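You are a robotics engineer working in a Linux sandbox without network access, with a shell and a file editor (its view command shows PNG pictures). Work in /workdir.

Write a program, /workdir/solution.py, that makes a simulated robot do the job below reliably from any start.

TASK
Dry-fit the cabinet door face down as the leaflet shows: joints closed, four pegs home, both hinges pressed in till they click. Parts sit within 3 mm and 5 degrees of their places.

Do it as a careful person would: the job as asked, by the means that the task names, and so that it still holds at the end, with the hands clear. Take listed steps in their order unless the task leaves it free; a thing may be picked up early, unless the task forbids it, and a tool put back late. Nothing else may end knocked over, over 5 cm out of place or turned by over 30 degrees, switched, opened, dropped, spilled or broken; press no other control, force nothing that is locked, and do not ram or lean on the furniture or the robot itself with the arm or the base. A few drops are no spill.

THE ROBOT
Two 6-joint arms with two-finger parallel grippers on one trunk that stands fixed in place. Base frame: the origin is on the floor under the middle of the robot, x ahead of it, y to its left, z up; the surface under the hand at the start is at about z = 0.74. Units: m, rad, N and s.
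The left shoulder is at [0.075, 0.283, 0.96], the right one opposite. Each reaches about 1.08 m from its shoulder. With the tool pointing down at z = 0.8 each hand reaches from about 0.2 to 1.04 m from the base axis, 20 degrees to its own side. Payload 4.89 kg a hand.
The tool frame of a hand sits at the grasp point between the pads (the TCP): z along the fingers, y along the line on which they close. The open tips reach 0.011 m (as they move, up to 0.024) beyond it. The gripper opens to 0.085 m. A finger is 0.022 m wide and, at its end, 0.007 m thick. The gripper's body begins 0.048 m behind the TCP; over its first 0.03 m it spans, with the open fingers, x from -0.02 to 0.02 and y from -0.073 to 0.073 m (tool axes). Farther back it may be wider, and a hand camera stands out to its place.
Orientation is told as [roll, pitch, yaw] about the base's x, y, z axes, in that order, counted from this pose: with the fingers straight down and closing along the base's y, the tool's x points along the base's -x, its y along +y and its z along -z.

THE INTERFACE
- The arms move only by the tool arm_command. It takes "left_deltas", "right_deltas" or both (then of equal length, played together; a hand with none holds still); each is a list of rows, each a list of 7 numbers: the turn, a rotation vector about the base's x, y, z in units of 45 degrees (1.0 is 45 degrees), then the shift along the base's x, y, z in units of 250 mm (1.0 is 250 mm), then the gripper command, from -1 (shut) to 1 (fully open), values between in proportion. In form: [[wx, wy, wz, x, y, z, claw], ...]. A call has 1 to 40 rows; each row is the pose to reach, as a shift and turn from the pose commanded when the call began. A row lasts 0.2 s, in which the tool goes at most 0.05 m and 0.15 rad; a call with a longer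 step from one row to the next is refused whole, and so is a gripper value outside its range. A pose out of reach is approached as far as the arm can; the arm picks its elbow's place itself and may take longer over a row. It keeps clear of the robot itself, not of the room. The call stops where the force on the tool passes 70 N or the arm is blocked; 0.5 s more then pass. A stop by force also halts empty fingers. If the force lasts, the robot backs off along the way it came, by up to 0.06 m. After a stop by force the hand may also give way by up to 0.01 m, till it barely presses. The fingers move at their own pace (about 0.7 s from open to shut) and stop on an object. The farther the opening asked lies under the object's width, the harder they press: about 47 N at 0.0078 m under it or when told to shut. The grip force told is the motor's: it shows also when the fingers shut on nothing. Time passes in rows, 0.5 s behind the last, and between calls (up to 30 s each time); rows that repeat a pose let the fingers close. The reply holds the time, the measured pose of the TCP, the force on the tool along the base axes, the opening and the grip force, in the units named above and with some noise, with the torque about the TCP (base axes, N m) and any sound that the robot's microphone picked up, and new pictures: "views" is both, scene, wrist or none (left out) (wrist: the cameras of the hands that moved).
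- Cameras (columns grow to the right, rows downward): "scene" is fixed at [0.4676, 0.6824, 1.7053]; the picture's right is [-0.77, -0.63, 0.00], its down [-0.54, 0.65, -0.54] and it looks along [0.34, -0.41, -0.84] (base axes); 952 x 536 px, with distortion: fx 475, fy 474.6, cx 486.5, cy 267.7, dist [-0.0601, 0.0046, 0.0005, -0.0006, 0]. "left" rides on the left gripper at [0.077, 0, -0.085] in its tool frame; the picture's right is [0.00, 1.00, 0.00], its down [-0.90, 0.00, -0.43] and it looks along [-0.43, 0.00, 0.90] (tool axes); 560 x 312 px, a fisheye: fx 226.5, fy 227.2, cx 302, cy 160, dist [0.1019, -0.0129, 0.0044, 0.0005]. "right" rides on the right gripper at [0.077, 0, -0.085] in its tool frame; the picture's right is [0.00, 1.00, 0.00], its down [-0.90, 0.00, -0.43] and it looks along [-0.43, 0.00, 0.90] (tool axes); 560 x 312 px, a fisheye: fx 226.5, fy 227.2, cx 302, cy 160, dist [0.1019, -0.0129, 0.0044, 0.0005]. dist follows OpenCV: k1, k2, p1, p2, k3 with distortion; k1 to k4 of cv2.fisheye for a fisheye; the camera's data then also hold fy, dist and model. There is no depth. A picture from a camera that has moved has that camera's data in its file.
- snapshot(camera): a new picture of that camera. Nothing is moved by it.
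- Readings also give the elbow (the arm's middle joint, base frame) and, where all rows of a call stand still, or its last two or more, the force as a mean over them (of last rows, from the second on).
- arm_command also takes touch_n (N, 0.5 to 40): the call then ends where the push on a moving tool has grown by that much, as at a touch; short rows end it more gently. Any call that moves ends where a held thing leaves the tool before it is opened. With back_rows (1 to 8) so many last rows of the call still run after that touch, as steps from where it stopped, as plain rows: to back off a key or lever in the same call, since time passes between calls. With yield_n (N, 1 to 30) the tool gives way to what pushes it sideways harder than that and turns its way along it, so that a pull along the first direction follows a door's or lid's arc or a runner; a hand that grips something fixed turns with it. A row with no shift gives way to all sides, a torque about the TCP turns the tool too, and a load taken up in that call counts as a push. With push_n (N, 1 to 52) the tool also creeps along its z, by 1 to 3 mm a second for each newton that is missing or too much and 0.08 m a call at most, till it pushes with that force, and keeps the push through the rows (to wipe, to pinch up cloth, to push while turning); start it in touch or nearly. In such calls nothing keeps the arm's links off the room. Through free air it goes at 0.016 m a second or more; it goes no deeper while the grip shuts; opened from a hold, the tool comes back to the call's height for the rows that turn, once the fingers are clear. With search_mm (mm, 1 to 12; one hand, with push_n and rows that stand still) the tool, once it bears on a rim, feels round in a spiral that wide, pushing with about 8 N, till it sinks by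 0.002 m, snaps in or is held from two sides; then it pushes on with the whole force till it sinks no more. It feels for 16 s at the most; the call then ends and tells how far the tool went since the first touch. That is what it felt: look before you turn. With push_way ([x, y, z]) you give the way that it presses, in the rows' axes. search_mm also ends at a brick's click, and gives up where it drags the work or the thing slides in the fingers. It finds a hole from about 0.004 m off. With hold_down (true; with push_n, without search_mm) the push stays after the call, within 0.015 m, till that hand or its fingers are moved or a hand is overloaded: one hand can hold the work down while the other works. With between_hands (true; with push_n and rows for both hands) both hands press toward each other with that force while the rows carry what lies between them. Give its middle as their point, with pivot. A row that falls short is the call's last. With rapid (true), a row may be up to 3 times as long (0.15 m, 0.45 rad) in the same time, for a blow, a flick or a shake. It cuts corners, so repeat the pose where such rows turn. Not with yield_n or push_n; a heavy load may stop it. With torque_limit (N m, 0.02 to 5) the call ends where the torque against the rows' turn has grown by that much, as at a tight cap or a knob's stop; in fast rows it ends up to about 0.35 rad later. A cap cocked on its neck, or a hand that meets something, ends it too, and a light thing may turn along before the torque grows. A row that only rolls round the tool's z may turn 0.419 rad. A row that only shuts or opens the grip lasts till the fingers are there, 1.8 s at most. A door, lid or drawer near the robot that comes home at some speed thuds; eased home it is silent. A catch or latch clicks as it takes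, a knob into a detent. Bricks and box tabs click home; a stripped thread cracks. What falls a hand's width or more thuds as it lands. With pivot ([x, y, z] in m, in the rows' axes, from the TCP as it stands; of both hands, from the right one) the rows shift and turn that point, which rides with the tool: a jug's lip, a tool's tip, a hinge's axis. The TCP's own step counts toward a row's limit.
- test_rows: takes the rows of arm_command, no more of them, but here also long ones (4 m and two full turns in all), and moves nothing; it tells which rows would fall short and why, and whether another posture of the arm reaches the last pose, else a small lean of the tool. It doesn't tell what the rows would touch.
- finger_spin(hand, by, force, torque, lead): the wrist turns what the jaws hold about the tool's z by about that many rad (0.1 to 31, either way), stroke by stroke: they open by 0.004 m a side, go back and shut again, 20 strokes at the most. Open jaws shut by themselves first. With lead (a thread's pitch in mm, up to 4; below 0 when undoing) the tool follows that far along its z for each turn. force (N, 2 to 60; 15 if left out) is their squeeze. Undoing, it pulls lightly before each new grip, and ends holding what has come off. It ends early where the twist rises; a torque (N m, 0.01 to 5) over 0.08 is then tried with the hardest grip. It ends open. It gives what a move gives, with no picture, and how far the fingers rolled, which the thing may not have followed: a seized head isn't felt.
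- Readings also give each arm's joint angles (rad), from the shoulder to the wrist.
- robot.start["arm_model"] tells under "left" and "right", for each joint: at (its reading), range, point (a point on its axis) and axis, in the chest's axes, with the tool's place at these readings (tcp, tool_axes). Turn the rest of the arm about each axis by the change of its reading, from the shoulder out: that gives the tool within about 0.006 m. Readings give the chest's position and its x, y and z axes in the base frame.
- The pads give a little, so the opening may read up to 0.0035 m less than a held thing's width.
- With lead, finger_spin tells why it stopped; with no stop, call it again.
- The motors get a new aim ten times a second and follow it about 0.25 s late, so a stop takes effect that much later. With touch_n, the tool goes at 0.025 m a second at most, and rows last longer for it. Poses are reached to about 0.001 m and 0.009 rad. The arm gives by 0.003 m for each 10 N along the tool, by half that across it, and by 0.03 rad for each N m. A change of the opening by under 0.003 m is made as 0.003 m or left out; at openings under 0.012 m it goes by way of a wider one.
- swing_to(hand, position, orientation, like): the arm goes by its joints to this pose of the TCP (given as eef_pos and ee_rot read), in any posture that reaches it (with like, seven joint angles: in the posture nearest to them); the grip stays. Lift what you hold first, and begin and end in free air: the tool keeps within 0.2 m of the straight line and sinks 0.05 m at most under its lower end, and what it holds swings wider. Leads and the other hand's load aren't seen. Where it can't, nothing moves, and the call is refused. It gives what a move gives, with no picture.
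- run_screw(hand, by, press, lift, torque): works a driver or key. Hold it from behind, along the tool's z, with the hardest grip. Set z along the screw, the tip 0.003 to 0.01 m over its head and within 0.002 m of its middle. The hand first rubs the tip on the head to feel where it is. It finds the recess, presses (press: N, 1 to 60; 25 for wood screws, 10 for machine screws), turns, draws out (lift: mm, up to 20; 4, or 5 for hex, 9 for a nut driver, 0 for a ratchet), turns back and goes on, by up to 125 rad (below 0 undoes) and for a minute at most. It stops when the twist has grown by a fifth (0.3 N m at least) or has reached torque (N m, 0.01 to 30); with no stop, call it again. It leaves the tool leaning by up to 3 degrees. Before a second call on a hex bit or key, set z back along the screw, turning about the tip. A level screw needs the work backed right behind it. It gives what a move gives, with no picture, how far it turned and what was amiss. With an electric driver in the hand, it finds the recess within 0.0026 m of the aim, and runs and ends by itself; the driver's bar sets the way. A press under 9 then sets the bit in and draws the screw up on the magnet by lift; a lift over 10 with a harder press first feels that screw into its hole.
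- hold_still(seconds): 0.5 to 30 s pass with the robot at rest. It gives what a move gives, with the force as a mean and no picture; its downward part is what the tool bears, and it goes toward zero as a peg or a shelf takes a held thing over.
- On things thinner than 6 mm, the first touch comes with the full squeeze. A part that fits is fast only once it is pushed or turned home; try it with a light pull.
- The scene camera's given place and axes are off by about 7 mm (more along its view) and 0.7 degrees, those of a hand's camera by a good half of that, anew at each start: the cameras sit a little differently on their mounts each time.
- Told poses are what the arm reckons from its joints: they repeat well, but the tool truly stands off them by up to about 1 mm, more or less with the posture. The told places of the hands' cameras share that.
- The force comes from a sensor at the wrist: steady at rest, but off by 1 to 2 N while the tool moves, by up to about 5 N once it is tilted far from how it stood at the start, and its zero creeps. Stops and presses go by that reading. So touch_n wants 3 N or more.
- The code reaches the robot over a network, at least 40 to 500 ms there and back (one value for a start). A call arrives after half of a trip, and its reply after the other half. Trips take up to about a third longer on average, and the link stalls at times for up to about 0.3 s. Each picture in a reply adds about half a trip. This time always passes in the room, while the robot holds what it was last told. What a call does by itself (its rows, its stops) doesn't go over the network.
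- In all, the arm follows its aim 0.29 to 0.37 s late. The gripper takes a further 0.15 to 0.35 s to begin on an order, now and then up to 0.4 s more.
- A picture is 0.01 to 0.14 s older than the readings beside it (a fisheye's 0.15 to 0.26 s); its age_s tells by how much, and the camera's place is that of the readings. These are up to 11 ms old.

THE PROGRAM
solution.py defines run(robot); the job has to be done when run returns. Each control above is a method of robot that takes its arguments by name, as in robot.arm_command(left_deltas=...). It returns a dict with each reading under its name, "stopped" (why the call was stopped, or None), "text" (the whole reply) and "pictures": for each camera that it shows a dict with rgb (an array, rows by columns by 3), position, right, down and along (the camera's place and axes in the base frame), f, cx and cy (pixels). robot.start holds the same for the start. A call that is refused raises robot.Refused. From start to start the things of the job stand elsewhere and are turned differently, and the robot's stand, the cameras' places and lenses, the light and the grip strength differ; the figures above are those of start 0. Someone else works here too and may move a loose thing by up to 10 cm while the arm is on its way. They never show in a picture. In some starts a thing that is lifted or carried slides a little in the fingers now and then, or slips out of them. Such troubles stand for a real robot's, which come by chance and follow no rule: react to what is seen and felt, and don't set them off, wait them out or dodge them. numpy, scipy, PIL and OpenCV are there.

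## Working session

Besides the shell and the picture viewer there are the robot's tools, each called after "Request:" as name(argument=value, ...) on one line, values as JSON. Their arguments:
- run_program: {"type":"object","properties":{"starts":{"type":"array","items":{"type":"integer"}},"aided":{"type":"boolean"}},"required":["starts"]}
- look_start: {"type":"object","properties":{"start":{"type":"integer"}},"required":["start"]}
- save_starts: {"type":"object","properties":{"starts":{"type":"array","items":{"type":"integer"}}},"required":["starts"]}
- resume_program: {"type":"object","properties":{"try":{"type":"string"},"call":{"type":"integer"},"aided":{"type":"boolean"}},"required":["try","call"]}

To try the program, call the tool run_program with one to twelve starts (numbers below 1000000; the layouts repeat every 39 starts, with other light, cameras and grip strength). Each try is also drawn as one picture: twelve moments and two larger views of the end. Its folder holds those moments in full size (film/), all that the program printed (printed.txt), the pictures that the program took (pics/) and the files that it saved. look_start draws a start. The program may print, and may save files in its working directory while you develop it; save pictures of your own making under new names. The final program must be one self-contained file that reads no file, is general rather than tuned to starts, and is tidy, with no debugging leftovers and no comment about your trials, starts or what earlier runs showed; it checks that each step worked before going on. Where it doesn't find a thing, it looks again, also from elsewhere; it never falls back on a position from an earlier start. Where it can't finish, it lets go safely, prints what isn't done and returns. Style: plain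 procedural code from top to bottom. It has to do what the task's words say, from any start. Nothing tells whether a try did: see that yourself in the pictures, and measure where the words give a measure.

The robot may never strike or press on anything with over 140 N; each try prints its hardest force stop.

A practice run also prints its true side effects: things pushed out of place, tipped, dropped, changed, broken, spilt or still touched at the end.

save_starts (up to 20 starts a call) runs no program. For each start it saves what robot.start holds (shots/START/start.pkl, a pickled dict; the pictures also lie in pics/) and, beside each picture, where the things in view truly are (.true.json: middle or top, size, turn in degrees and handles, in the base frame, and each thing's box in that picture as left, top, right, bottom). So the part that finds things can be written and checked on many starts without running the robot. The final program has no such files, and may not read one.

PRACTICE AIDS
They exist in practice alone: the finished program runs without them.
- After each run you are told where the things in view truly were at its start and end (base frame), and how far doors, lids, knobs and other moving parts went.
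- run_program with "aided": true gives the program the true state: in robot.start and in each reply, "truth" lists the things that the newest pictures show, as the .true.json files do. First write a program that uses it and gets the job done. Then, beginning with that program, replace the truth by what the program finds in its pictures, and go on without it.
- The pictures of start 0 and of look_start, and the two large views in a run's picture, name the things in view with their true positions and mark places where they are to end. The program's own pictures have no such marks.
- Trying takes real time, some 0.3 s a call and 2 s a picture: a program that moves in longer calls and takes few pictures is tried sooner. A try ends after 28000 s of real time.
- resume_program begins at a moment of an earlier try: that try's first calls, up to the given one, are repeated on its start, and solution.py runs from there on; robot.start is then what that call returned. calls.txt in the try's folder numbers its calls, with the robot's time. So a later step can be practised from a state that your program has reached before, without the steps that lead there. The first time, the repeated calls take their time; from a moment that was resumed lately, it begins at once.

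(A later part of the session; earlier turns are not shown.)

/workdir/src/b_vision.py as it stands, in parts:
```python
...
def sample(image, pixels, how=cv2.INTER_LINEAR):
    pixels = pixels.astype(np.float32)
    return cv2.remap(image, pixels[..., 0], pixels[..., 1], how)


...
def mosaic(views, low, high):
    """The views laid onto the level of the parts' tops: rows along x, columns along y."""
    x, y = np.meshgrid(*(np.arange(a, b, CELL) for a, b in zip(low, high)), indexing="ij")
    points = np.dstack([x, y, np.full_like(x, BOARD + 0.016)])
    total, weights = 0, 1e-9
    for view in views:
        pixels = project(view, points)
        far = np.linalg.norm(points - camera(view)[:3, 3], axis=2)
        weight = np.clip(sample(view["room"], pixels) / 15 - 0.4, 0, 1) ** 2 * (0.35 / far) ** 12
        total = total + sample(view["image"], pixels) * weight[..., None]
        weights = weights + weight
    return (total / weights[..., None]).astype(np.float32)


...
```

View /tmp/a.png

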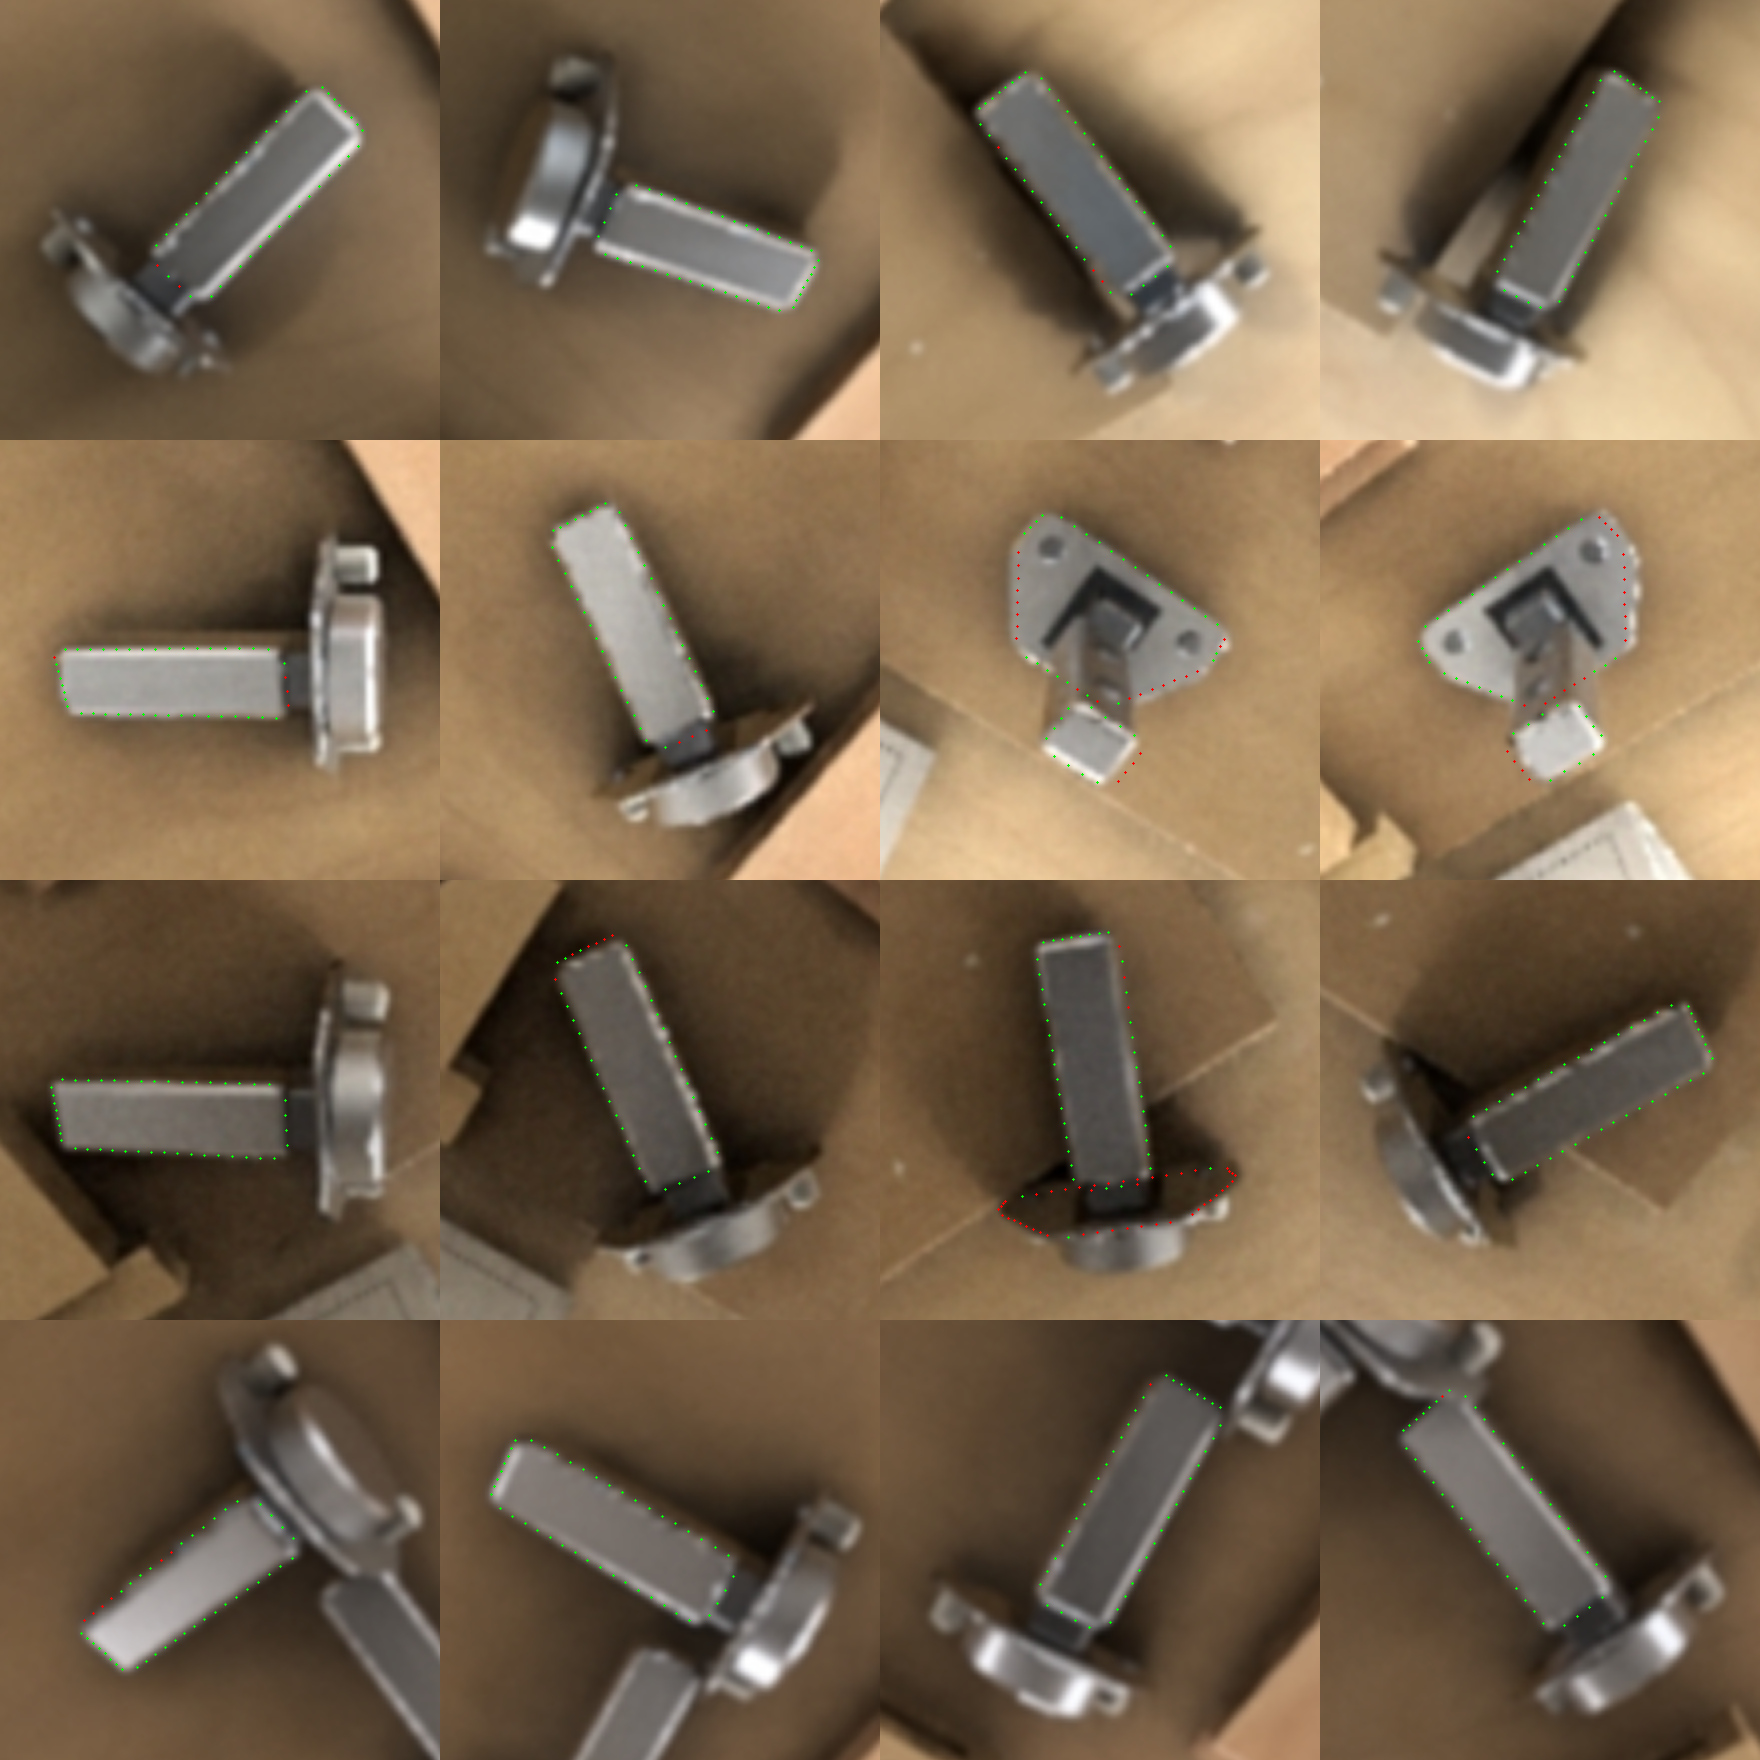

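```bash
cd /workdir; python3 - <<'EOF'
s=open('/workdir/src/b_vision.py').read()
s=s.replace('''    total, weights = 0, 1e-9
''','''    total = 0
''').replace('''        total = total + sample(view["image"], pixels) * weight[..., None]
        weights = weights + weight
    return (total / weights[..., None]).astype(np.float32)''','''        total = total + np.dstack([sample(view["image"], pixels), np.ones_like(x)]) * weight[..., None]
    total = total + 1e-5 * cv2.GaussianBlur(total, (0, 0), 8) + 1e-9 * total.mean((0, 1)) + 1e-20  # fills what is unseen
    return (total[..., :3] / total[..., 3:]).astype(np.float32)''')
open('/workdir/src/b_vision.py','w').write(s)
EOF
rm /tmp/a.png; python3 dev/t_fl.py; python3 -c "
import cv2;im=cv2.imread('/tmp/a.png');print(im.shape)"
```

```text
{'kind': 'hinge stile', 'pose': array([[ 1.    ,  0.0001, -0.    ,  0.8996],
       [-0.0001,  1.    , -0.    ,  0.1298],
       [ 0.    ,  0.    ,  1.    ,  0.768 ],
       [ 0.    ,  0.    ,  0.    ,  1.    ]])} (np.float64(0.9698546362834298), 910)
[0.8993 0.1294 0.768 ] (np.float64(0.7908411601276109), 164)
[0.8973 0.1291 0.768 ] (np.float64(0.8418623346045162), 164)
(np.float64(0.9578123092651367), np.float64(0.754), np.float64(0.202), np.float64(1.5707963267948966)) {'kind': 'hinge', 'pose': array([[ 0.0166, -0.9999, -0.0041,  0.7573],
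       [ 0.9998,  0.0165,  0.0145,  0.2004],
       [-0.0144, -0.0043,  0.9999,  0.7906],
       [ 0.    ,  0.    ,  0.    ,  1.    ]]), 'score': np.float64(0.7777777777777778)}
(np.float64(0.9743996858596802), np.float64(0.758), np.float64(0.198), np.float64(1.5707963267948966)) {'kind': 'hinge', 'pose': array([[-0.0012, -0.9998,  0.0198,  0.7592],
       [ 1.    , -0.0014, -0.0071,  0.1985],
       [ 0.0072,  0.0198,  0.9998,  0.7908],
       [ 0.    ,  0.    ,  0.    ,  1.    ]]), 'score': np.float64(0.7238403208672054)}
(np.float64(0.9741942882537842), np.float64(0.76), np.float64(0.196), np.float64(1.5707963267948966)) {'kind': 'hinge', 'pose': array([[ 0.0015, -0.9999,  0.0119,  0.7596],
       [ 0.9971,  0.0005, -0.0759,  0.1957],
       [ 0.0759,  0.012 ,  0.997 ,  0.7925],
       [ 0.    ,  0.    ,  0.    ,  1.    ]]), 'score': np.float64(0.7569153474436866)}
(1350, 1800, 3)
```

```bash
cd /workdir; cat src/a_base.py; cat src/b_vision.py
```

```text
"""Dry-fit the beadboard cabinet door: rails, planks, plain stile, pegs, hinges."""
import cv2
import numpy as np
from scipy.spatial.transform import Rotation

X, Y, Z = np.eye(3)
DEG = np.pi / 180
TABLE = 0.74
BOARD = TABLE + 0.009
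SIDE = {"left": 1, "right": -1}

# A wooden part's frame lies in the middle of its top face, y along it, the grooved or
# mortised side towards -x. A peg's lies in its middle, z along it. A hinge's lies in its
# middle, z up the arm, x towards the narrow side of the flange.
WOOD = {"hinge stile": (0.150, 0.150, 0.019),  # half length without and with tenons, thickness
        "plain stile": (0.150, 0.150, 0.019),
        "rail": (0.076, 0.104, 0.019),
        "plank": (0.099, 0.107, 0.012)}
COUNT = {"hinge stile": 1, "plain stile": 1, "rail": 2, "plank": 3, "hinge": 2, "peg": 4}
FLANGE = [(-0.0185, -0.029), (-0.0075, -0.031), (0.0185, -0.015),
          (0.0185, 0.015), (-0.0075, 0.031), (-0.0185, 0.029)]

state = {}   # the robot, its last reply and what each hand holds
parts = []   # all parts found so far


# ---------------------------------------------------------------- geometry

def turn(vector):
    return Rotation.from_rotvec(vector).as_matrix()


def turn_vector(R):
    return Rotation.from_matrix(R).as_rotvec()


def unit(v):
    return v / (np.linalg.norm(v, axis=-1, keepdims=True) + 1e-12)


def wrap(angle):
    return (angle + np.pi) % (2 * np.pi) - np.pi


def frame(position=(0, 0, 0), yaw=0.0, pitch=0.0, roll=0.0):
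    T = np.eye(4)
    T[:3, :3] = Rotation.from_euler("xyz", [roll, pitch, yaw]).as_matrix()
    T[:3, 3] = position
    return T


def inverse(T):
    return np.linalg.inv(T)


def apply(T, points):
    return np.asarray(points) @ T[:3, :3].T + T[:3, 3]


def shifted(T, by):
    return frame(by) @ T


def yaw_of(T):
    return np.arctan2(-T[0, 1], T[1, 1])


def lean_of(T):
    return np.arccos(np.clip(T[2, 2], -1, 1))


def flat(T, z):
    return frame([T[0, 3], T[1, 3], z], yaw_of(T))


# ---------------------------------------------------------------- cameras

mounts = {}  # for each hand, its camera's true pose as seen from the TCP in the camera's told axes


def camera(view):
    return view["told"] @ mounts[view["hand"]]


def bend(view, angle):
    k, a = view["dist"], angle * angle
    return angle * (1 + a * (k[0] + a * (k[1] + a * (k[2] + a * k[3]))))


def project(view, points):
    q = apply(inverse(camera(view)), points)
    off = np.hypot(q[..., 0], q[..., 1]) + 1e-12
    scale = bend(view, np.minimum(np.arctan2(off, q[..., 2]), 1.6)) / off
    return q[..., :2] * scale[..., None] * view["focus"] + view["centre"]


def rays(view, pixels):
    q = (pixels - view["centre"]) / view["focus"]
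    off = np.linalg.norm(q, axis=-1, keepdims=True) + 1e-12
    angles = np.linspace(0, 1.6, 800)
    angle = np.interp(off, bend(view, angles), angles)
    return np.concatenate([q / off * np.sin(angle), np.cos(angle)], -1) @ camera(view)[:3, :3].T


def sample(image, pixels, how=cv2.INTER_LINEAR):
    pixels = pixels.astype(np.float32)
    return cv2.remap(image, pixels[..., 0], pixels[..., 1], how)


def fingertip(opening):
    """How far the fingertips stand out beyond the TCP."""
    return np.sqrt(0.0575 ** 2 - (opening / 2 - 0.0055) ** 2) - 0.033


def make_view(hand, picture, tool, opening):
    """A picture with its camera, and for each pixel how far it is from fingers and rim."""
    told = tool.copy()
    axes = np.array([picture["right"], picture["down"], picture["along"]]).T
    told[:3, :3] = Rotation.from_matrix(axes).as_matrix()
    mounts.setdefault(hand, frame(apply(inverse(told), picture["position"])))
    view = {"hand": hand, "told": told, "tool": tool, "dist": picture["dist"],
            "focus": np.array([picture["f"], picture["fy"]]),
            "centre": np.array([picture["cx"], picture["cy"]]),
            "image": cv2.GaussianBlur(picture["rgb"].astype(np.float32), (0, 0), 0.6)}
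    free = np.zeros(view["image"].shape[:2], np.uint8)
    cv2.circle(free, tuple(int(c) for c in view["centre"]), 278, 1, -1)
    free[:1], free[:, -1:], free[-10:] = 0, 0, 0
    inner, tip = opening / 2, fingertip(opening)
    pad = [(0.011, inner, tip), (0.011, inner + 0.008, tip),
           (0.011, inner, tip - 0.04), (0.011, inner + 0.017, tip - 0.04)]
    links = [(0.018, inner - 0.004, tip - 0.038), (0.018, inner + 0.032, tip - 0.044),
             (0.02, 0.003, -0.07), (0.02, 0.064, -0.07)]
    for side in (-1, 1):
        for shape in (pad, links):
            corners = [(sx * x, side * y, z) for x, y, z in shape for sx in (-1, 1)]
            hull = cv2.convexHull(project(view, apply(tool, corners)).astype(np.int32))
            cv2.fillConvexPoly(free, hull, 0)
    view["room"] = cv2.distanceTransform(free, cv2.DIST_L2, 3)
    return view


def greyness(rgb, wood):
    """Blue in excess of what wood of the given colour has; steel stands out in it."""
    return rgb[..., 2] - rgb[..., 0] * wood[..., 2] / (wood[..., 0] + 1)


# ---------------------------------------------------------------- outlines of the parts
# A row holds a point of an edge, the normal of its face, and the way out of that face.

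def edge(a, b, normal, count):
    a, b = np.array(a, float), np.array(b, float)
    steps = (np.arange(count)[:, None] + 1) / (count + 1)
    tail = np.r_[normal, np.cross(unit(b - a), normal)]
    return np.hstack([a + steps * (b - a), np.tile(tail, (count, 1))])


def ring(corners, normal, counts):
    """The edges of a face whose corners run anticlockwise about its normal."""
    ends = zip(corners, np.roll(corners, -1, axis=0), counts)
    return np.vstack([edge(a, b, normal, n) for a, b, n in ends])


def oblong(x0, x1, y0, y1, z, counts):
    return ring([(x0, y0, z), (x1, y0, z), (x1, y1, z), (x0, y1, z)], Z, counts)


def hole(x, y, z, radius, count):
    angle = np.arange(count) * 2 * np.pi / count
    out = np.c_[np.cos(angle), np.sin(angle), 0 * angle]
    return np.hstack([[x, y, z] + radius * out, np.tile(Z, (count, 1)), -out])


def make_outlines():
    stile = [oblong(-0.025, 0.025, -0.15, 0.15, 0, (12, 28, 12, 28))]
    stile += [hole(-0.013, s * 0.125, 0, 0.0038, 10) for s in (-1, 1)]
    bores = [hole(0.0025, s * 0.07, 0, 0.0173, 20) for s in (-1, 1)]
    bores += [hole(-0.007, y, 0, 0.0038, 6) for y in (-0.0925, -0.0475, 0.0475, 0.0925)]
    rail = [oblong(-0.025, 0.025, -0.076, 0.076, 0, (12, 24, 12, 24))]
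    rail += [oblong(-0.015, 0.015, 0.078, 0.104, -0.0065, (0, 4, 0, 4)),
             oblong(-0.015, 0.015, -0.104, -0.078, -0.0065, (0, 4, 0, 4))]
    rail += [hole(0, s * 0.088, -0.0065, 0.0042, 8) for s in (-1, 1)]
    plank = [oblong(-0.025, 0.025, -0.099, 0.099, 0, (16, 24, 16, 24))]
    back = [(0.0104, -0.009, -0.018), (0.0104, 0.009, -0.018),
            (0.0104, 0.009, 0.039), (0.0104, -0.009, 0.039)]
    hinge = [ring(back, X, (4, 16, 8, 16)),
             ring([(x, y, -0.0255) for x, y in FLANGE], Z, (4, 8, 8, 8, 4, 14)),
             oblong(-0.003, 0.0104, -0.009, 0.009, 0.039, (4, 4, 4, 4))]
    pads = []  # of the open hand, in the tool's frame
    for s in (-1, 1):
        a, b, c, d = [(0.0097, s * 0.049, 0.009), (0.0097, s * 0.042, 0.009),
                      (-0.0095, s * 0.042, 0.009), (-0.0095, s * 0.042, -0.028)]
        for start, end, normal in ((b, a, X), (c, b, -s * Y), (d, c, -s * Y)):
            pads.append(edge(*(start, end)[::-s], normal, 8))
    return {"hinge stile": np.vstack(stile + bores), "plain stile": np.vstack(stile), "pads": np.vstack(pads),
            "rail": np.vstack(rail), "plank": np.vstack(plank), "hinge": np.vstack(hinge)}


OUTLINES = make_outlines()


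def peg_outline(eye):
    """A peg's two flanks and two ends as they stand out for an eye in the peg's frame."""
    front = unit(eye * [1, 1, 0])
    side = np.cross(Z, front)
    rows = [edge(s * (0.004 * side - 0.019 * Z), s * (0.004 * side + 0.019 * Z), front, 10) for s in (-1, 1)]
    for end in (-1, 1):
        away = front * (-1 if eye[2] * end > 0.02 else 1)
        for angle in np.linspace(-0.8, 0.8, 6):
            out = away * np.cos(angle) + side * np.sin(angle)
            rows.append([np.r_[0.0036 * out + end * 0.0196 * Z, unit(out + end * Z * (away @ front)), unit(out - end * Z * (away @ front))]])
    return np.vstack(rows)


def outline(part, view):
    """The points of a part's outline that the view shows, their edges' ways and their ways out."""
    T = view["tool"] if part["kind"] == "pads" else part["pose"]
    eye = apply(inverse(T), camera(view)[:3, 3])
    rows = peg_outline(eye) if part["kind"] == "peg" else OUTLINES[part["kind"]]
    shown = (unit(eye - rows[:, :3]) * rows[:, 3:6]).sum(1) > 0.25
    if part["kind"] == "hinge":  # only steel that faces upwards looks grey
        shown &= rows[:, 3:6] @ T[2, :3] > 0.7
    if part["kind"] != "pads":
        shown &= sample(view["room"], project(view, apply(T, rows[:, :3]))[None])[0] > 4
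    normal, out = rows[shown, 3:6] @ T[:3, :3].T, rows[shown, 6:] @ T[:3, :3].T
    return apply(T, rows[shown, :3]), np.cross(normal, out), out


# ---------------------------------------------------------------- fitting outlines to pictures

def find_edges(part, view, reach):
    """For each point of the outline in view, the nearest clear edge within reach (pixels)."""
    point, along, out = outline(part, view)
    if not len(point):
        return None
    pixel = project(view, point)
    tangent = unit(project(view, point + 1e-4 * along) - pixel)
    across = tangent[:, ::-1] * [1, -1]
    across *= np.sign(((project(view, point + 1e-4 * out) - pixel) * across).sum(1))[:, None]
    steps = np.arange(-reach - 1, reach + 1.01, 0.25)
    line = pixel[:, None] + steps[:, None] * across[:, None]
    profile = np.mean([sample(view["image"], line + k * tangent[:, None], cv2.INTER_CUBIC)
                       for k in (-1, 0, 1)], axis=0)
    drop = (profile[:, :-4] - profile[:, 4:]) / (profile.mean((1, 2))[:, None, None] + 25)
    if part["kind"] == "hinge":
        around = sample(view["image"], (pixel + 7 * across)[None])[0]
        slope = 2.5 * greyness(drop, np.median(around, axis=0))
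    else:
        expected = (drop.sum(2) > 0) == (part["kind"] in WOOD)  # wood is light, pegs and pads are dark
        slope = np.linalg.norm(drop, axis=2) * np.where(expected, 1, 0.5)
    steps = steps[2:-2]
    peaks = (slope[:, 1:-1] >= slope[:, 2:]) & (slope[:, 1:-1] > slope[:, :-2])
    merit = peaks * slope[:, 1:-1] * np.exp(-0.5 * (steps[1:-1] / (0.6 * reach)) ** 2)
    row, best = np.arange(len(point)), merit.argmax(1) + 1
    before, peak, after = (slope[row, best + k] for k in (-1, 0, 1))
    offset = steps[best] + 0.25 * np.clip((after - before) / (4 * peak - 2 * before - 2 * after + 1e-9), -1, 1)
    found = pixel + offset[:, None] * across
    plane = unit(np.cross(rays(view, found - tangent), rays(view, found + tangent)))
    return point, plane, np.clip(peak / 0.1, 0, 1) * (merit.max(1) > 0.015), offset


def agreement(part, views):
    """The share of a part's outline that the views confirm, and the number of points judged."""
    found = [f for f in (find_edges(part, view, 3) for view in views) if f]
    good = np.concatenate([[0]] + [f[2] * (abs(f[3]) < 1.2) for f in found])
    return good.mean(), len(good) - 1


def fit(group, views, reaches=(5, 3, 2, 1.5), give=0.0003, calibrate=False):
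    """Move the parts till their outlines lie on the edges seen. Their height and lean stay
    within about give (m); with calibrate the mount of the views' camera is fitted as well."""
    first = [part["pose"].copy() for part in group]
    size = 6 * len(group) + 6
    stiff = 1 / np.array([0.02, 0.02, give, 12 * give, 12 * give, 0.3]) ** 2
    for reach in np.repeat(reaches, 2):
        H, g = np.zeros((size, size)), np.zeros(size)
        for i, part in enumerate(group):
            T, own = part["pose"], np.arange(6 * i, 6 * i + 6)
            H[own, own] += 1e16 if part["kind"] == "pads" else stiff
            g[own] += stiff * np.r_[T[:3, 3] - first[i][:3, 3], turn_vector(T[:3, :3] @ first[i][:3, :3].T)]
            for view in views:
                found = find_edges(part, view, reach)
                if not found:
                    continue
                point, plane, strength, offset = found
                C = camera(view)
                ray = point - C[:3, 3]
                pull = plane * view["focus"][0] / np.linalg.norm(ray, axis=1)[:, None]
                J = np.hstack([pull, np.cross(point - T[:3, 3], pull),
                               -pull @ C[:3, :3], -np.cross(ray, pull) @ C[:3, :3]])
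                weight = strength / (1 + (offset / (0.3 * reach)) ** 2)
                index = np.r_[own, size - 6:size]
                H[np.ix_(index, index)] += J.T @ (J * weight[:, None])
                g[index] += J.T @ (weight * (pull * ray).sum(1))
        H[-6:, -6:] += np.eye(6) * (1e4 if calibrate else 1e16)
        step = -np.linalg.solve(H, g).reshape(-1, 6)
        for part, s in zip(group, step):
            part["pose"] = shifted(part["pose"], s[:3])
            part["pose"][:3, :3] = turn(s[3:]) @ part["pose"][:3, :3]
        if calibrate:
            mounts[views[0]["hand"]] = mounts[views[0]["hand"]] @ frame(step[-1, :3], *step[-1, :2:-1])


# ---------------------------------------------------------------- finding parts from above

CELL = 0.002


def mosaic(views, low, high):
    """The views laid onto the level of the parts' tops: rows along x, columns along y."""
    x, y = np.meshgrid(*(np.arange(a, b, CELL) for a, b in zip(low, high)), indexing="ij")
    points = np.dstack([x, y, np.full_like(x, BOARD + 0.016)])
    total = 0
    for view in views:
        pixels = project(view, points)
        far = np.linalg.norm(points - camera(view)[:3, 3], axis=2)
        weight = np.clip(sample(view["room"], pixels) / 15 - 0.4, 0, 1) ** 2 * (0.35 / far) ** 12
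        total = total + np.dstack([sample(view["image"], pixels), np.ones_like(x)]) * weight[..., None]
    total = total + 1e-5 * cv2.GaussianBlur(total, (0, 0), 8) + 1e-9 * total.mean((0, 1)) + 1e-20  # fills what is unseen
    return (total[..., :3] / total[..., 3:]).astype(np.float32)


def patch(image, x, y, half_x, half_y):
    """At each cell, the mean over an oblong that lies at (x, y) from it."""
    size = (2 * round(half_y / CELL) + 1, 2 * round(half_x / CELL) + 1)
    return np.roll(cv2.blur(image, size), (-round(x / CELL), -round(y / CELL)), (0, 1))


def likeness(kind, light, grey):
    """How much each cell looks like the middle of an unturned part of this kind."""
    if kind in WOOD:
        half = WOOD[kind][0]
        drops = [patch(light, s * 0.02, t * half / 2, 0.002, half / 2 - 0.004)
                 - patch(light, s * 0.03, t * half / 2, 0.002, half / 2 - 0.004)
                 for s in (-1, 1) for t in (-1, 1)]
        for t in (-1, 1):
            if kind == "rail":
                drops.append(patch(light, 0, t * 0.096, 0.01, 0.004) - patch(light, 0, t * 0.112, 0.01, 0.002))
                drops += [patch(light, s * 0.02, t * 0.07, 0.002, 0.002)
                          - patch(light, s * 0.022, t * 0.086, 0.002, 0.006) for s in (-1, 1)]
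            else:
                drops.append(patch(light, 0, t * (half - 0.006), 0.018, 0.002)
                             - patch(light, 0, t * (half + 0.008), 0.018, 0.004))
            if kind == "hinge stile":
                drops.append(patch(light, 0, t * 0.03, 0.014, 0.01) - patch(light, 0.002, t * 0.07, 0.01, 0.01))
    elif kind == "standing hinge":
        drops = [patch(grey, -0.011, s * 0.02, 0.004, 0.004) - patch(grey, x, s * y, 0.002, 0.004)
                 for s in (-1, 1) for x, y in ((-0.026, 0.02), (-0.011, 0.04), (0.016, 0.03))]
        drops.append(patch(grey, 0.006, 0, 0.008, 0.012) - patch(grey, -0.026, 0, 0.002, 0.02))
    else:
        arm = [patch(grey, x, 0, 0.01, 0.004) - patch(grey, x, s * 0.016, 0.01, 0.002)
               for x in (-0.028, -0.004) for s in (-1, 1)]
        drops = arm + [patch(grey, -0.03, 0, 0.004, 0.004) - patch(grey, -0.05, 0, 0.004, 0.006),
                       patch(grey, 0.03, 0, 0.004, 0.012) - patch(grey, 0.052, 0, 0.002, 0.012)]
        drops += [patch(grey, 0.028, s * 0.014, 0.004, 0.004) - patch(grey, -0.01, s * 0.02, 0.01, 0.004) for s in (-1, 1)]
    drops = np.tanh(np.array(drops) / 0.2)
    return 0.7 * drops.mean(0) + 0.3 * drops.min(0)


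def spot(kinds, views, low, high):
    """For each kind, the likeliest places in an area as (likeness, x, y, yaw), best first."""
    rgb = mosaic(views, low, high) + 8
    light = np.log(rgb.mean(2))
    blue = np.log(rgb[..., 2] / rgb[..., 0])
    rows, columns = light.shape
    side = int(np.hypot(rows, columns)) + 2
    best = {kind: np.full((2, rows, columns), -1.0) for kind in kinds}
    for degrees in range(0, 180, 3):
        M = cv2.getRotationMatrix2D((columns / 2, rows / 2), -degrees, 1)
        M[:, 2] += (side - columns) / 2, (side - rows) / 2
        turned = [cv2.warpAffine(image, M, (side, side), borderMode=cv2.BORDER_REPLICATE) for image in (light, blue)]
        for kind in kinds:
            for flip in (1,) if kind in WOOD else (1, -1):
                score = likeness(kind, *(image[::flip, ::flip] for image in turned))[::flip, ::flip]
                score = cv2.warpAffine(score, M, (columns, rows), flags=cv2.WARP_INVERSE_MAP)
                best[kind][1][score > best[kind][0]] = (degrees + 90 - 90 * flip) * DEG
                best[kind][0] = np.maximum(best[kind][0], score)
    places = {}
    for kind, (score, yaw) in best.items():
        i, j = np.nonzero((score == cv2.dilate(score, np.ones((15, 15)))) & (score > 0.2))
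        places[kind] = sorted(zip(score[i, j], low[0] + i * CELL, low[1] + j * CELL, yaw[i, j]), reverse=True)
    return places


def guesses(shape, x, y, yaw):
    """Poses that a part spotted at this place may have."""
    if shape in WOOD:
        top = BOARD + WOOD[shape][2]
        leans = [(0, 0), (12, 0), (-12, 0), (0, 4), (0, -4)]
        flips = (0, np.pi) if "stile" in shape else (0,)
        return [frame([x, y, top], yaw + flip, a * DEG, b * DEG) for a, b in leans for flip in flips]
    if shape == "standing hinge":
        return [frame([x, y, BOARD + 0.039], yaw + a * DEG) for a in (0, -20, 20, 180)]
    return [frame([x, y, BOARD + z], yaw, -a * DEG) for z, a in ((0.012, 104), (0.007, 96), (0.008, 112))]


def nearest_views(views, point, count):
    usable = [v for v in views if sample(v["room"], project(v, point[None])[None])[0, 0] > 15]
    return sorted(usable, key=lambda v: np.linalg.norm(camera(v)[:3, 3] - point))[:count]


def settle(part, views):
    """Take a wooden part or a standing one as lying level on the board if it nearly does."""
    T = part["pose"]
    z = BOARD + (WOOD[part["kind"]][2] if part["kind"] in WOOD else 0.039)
    if lean_of(T) < 2.5 * DEG and abs(T[2, 3] - z) < 0.003:
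        part["pose"] = flat(T, z)
        fit([part], views, (2, 1.5), give=1e-5)


def recognise(shape, place, views):
    """The best fit of a part to a spotted place, with its agreement."""
    best = {"kind": shape.replace("standing ", ""), "score": 0}
    for pose in guesses(shape, *place):
        part = {"kind": best["kind"], "pose": pose}
        near = nearest_views(views, pose[:3, 3], 4)
        fit([part], near, (5, 3), give=0.001)
        fit([part], near, (3, 2, 1.5), give=0.01)
        part["score"] = agreement(part, near)[0]
        if part["score"] > best["score"]:
            best = part
    return best
```

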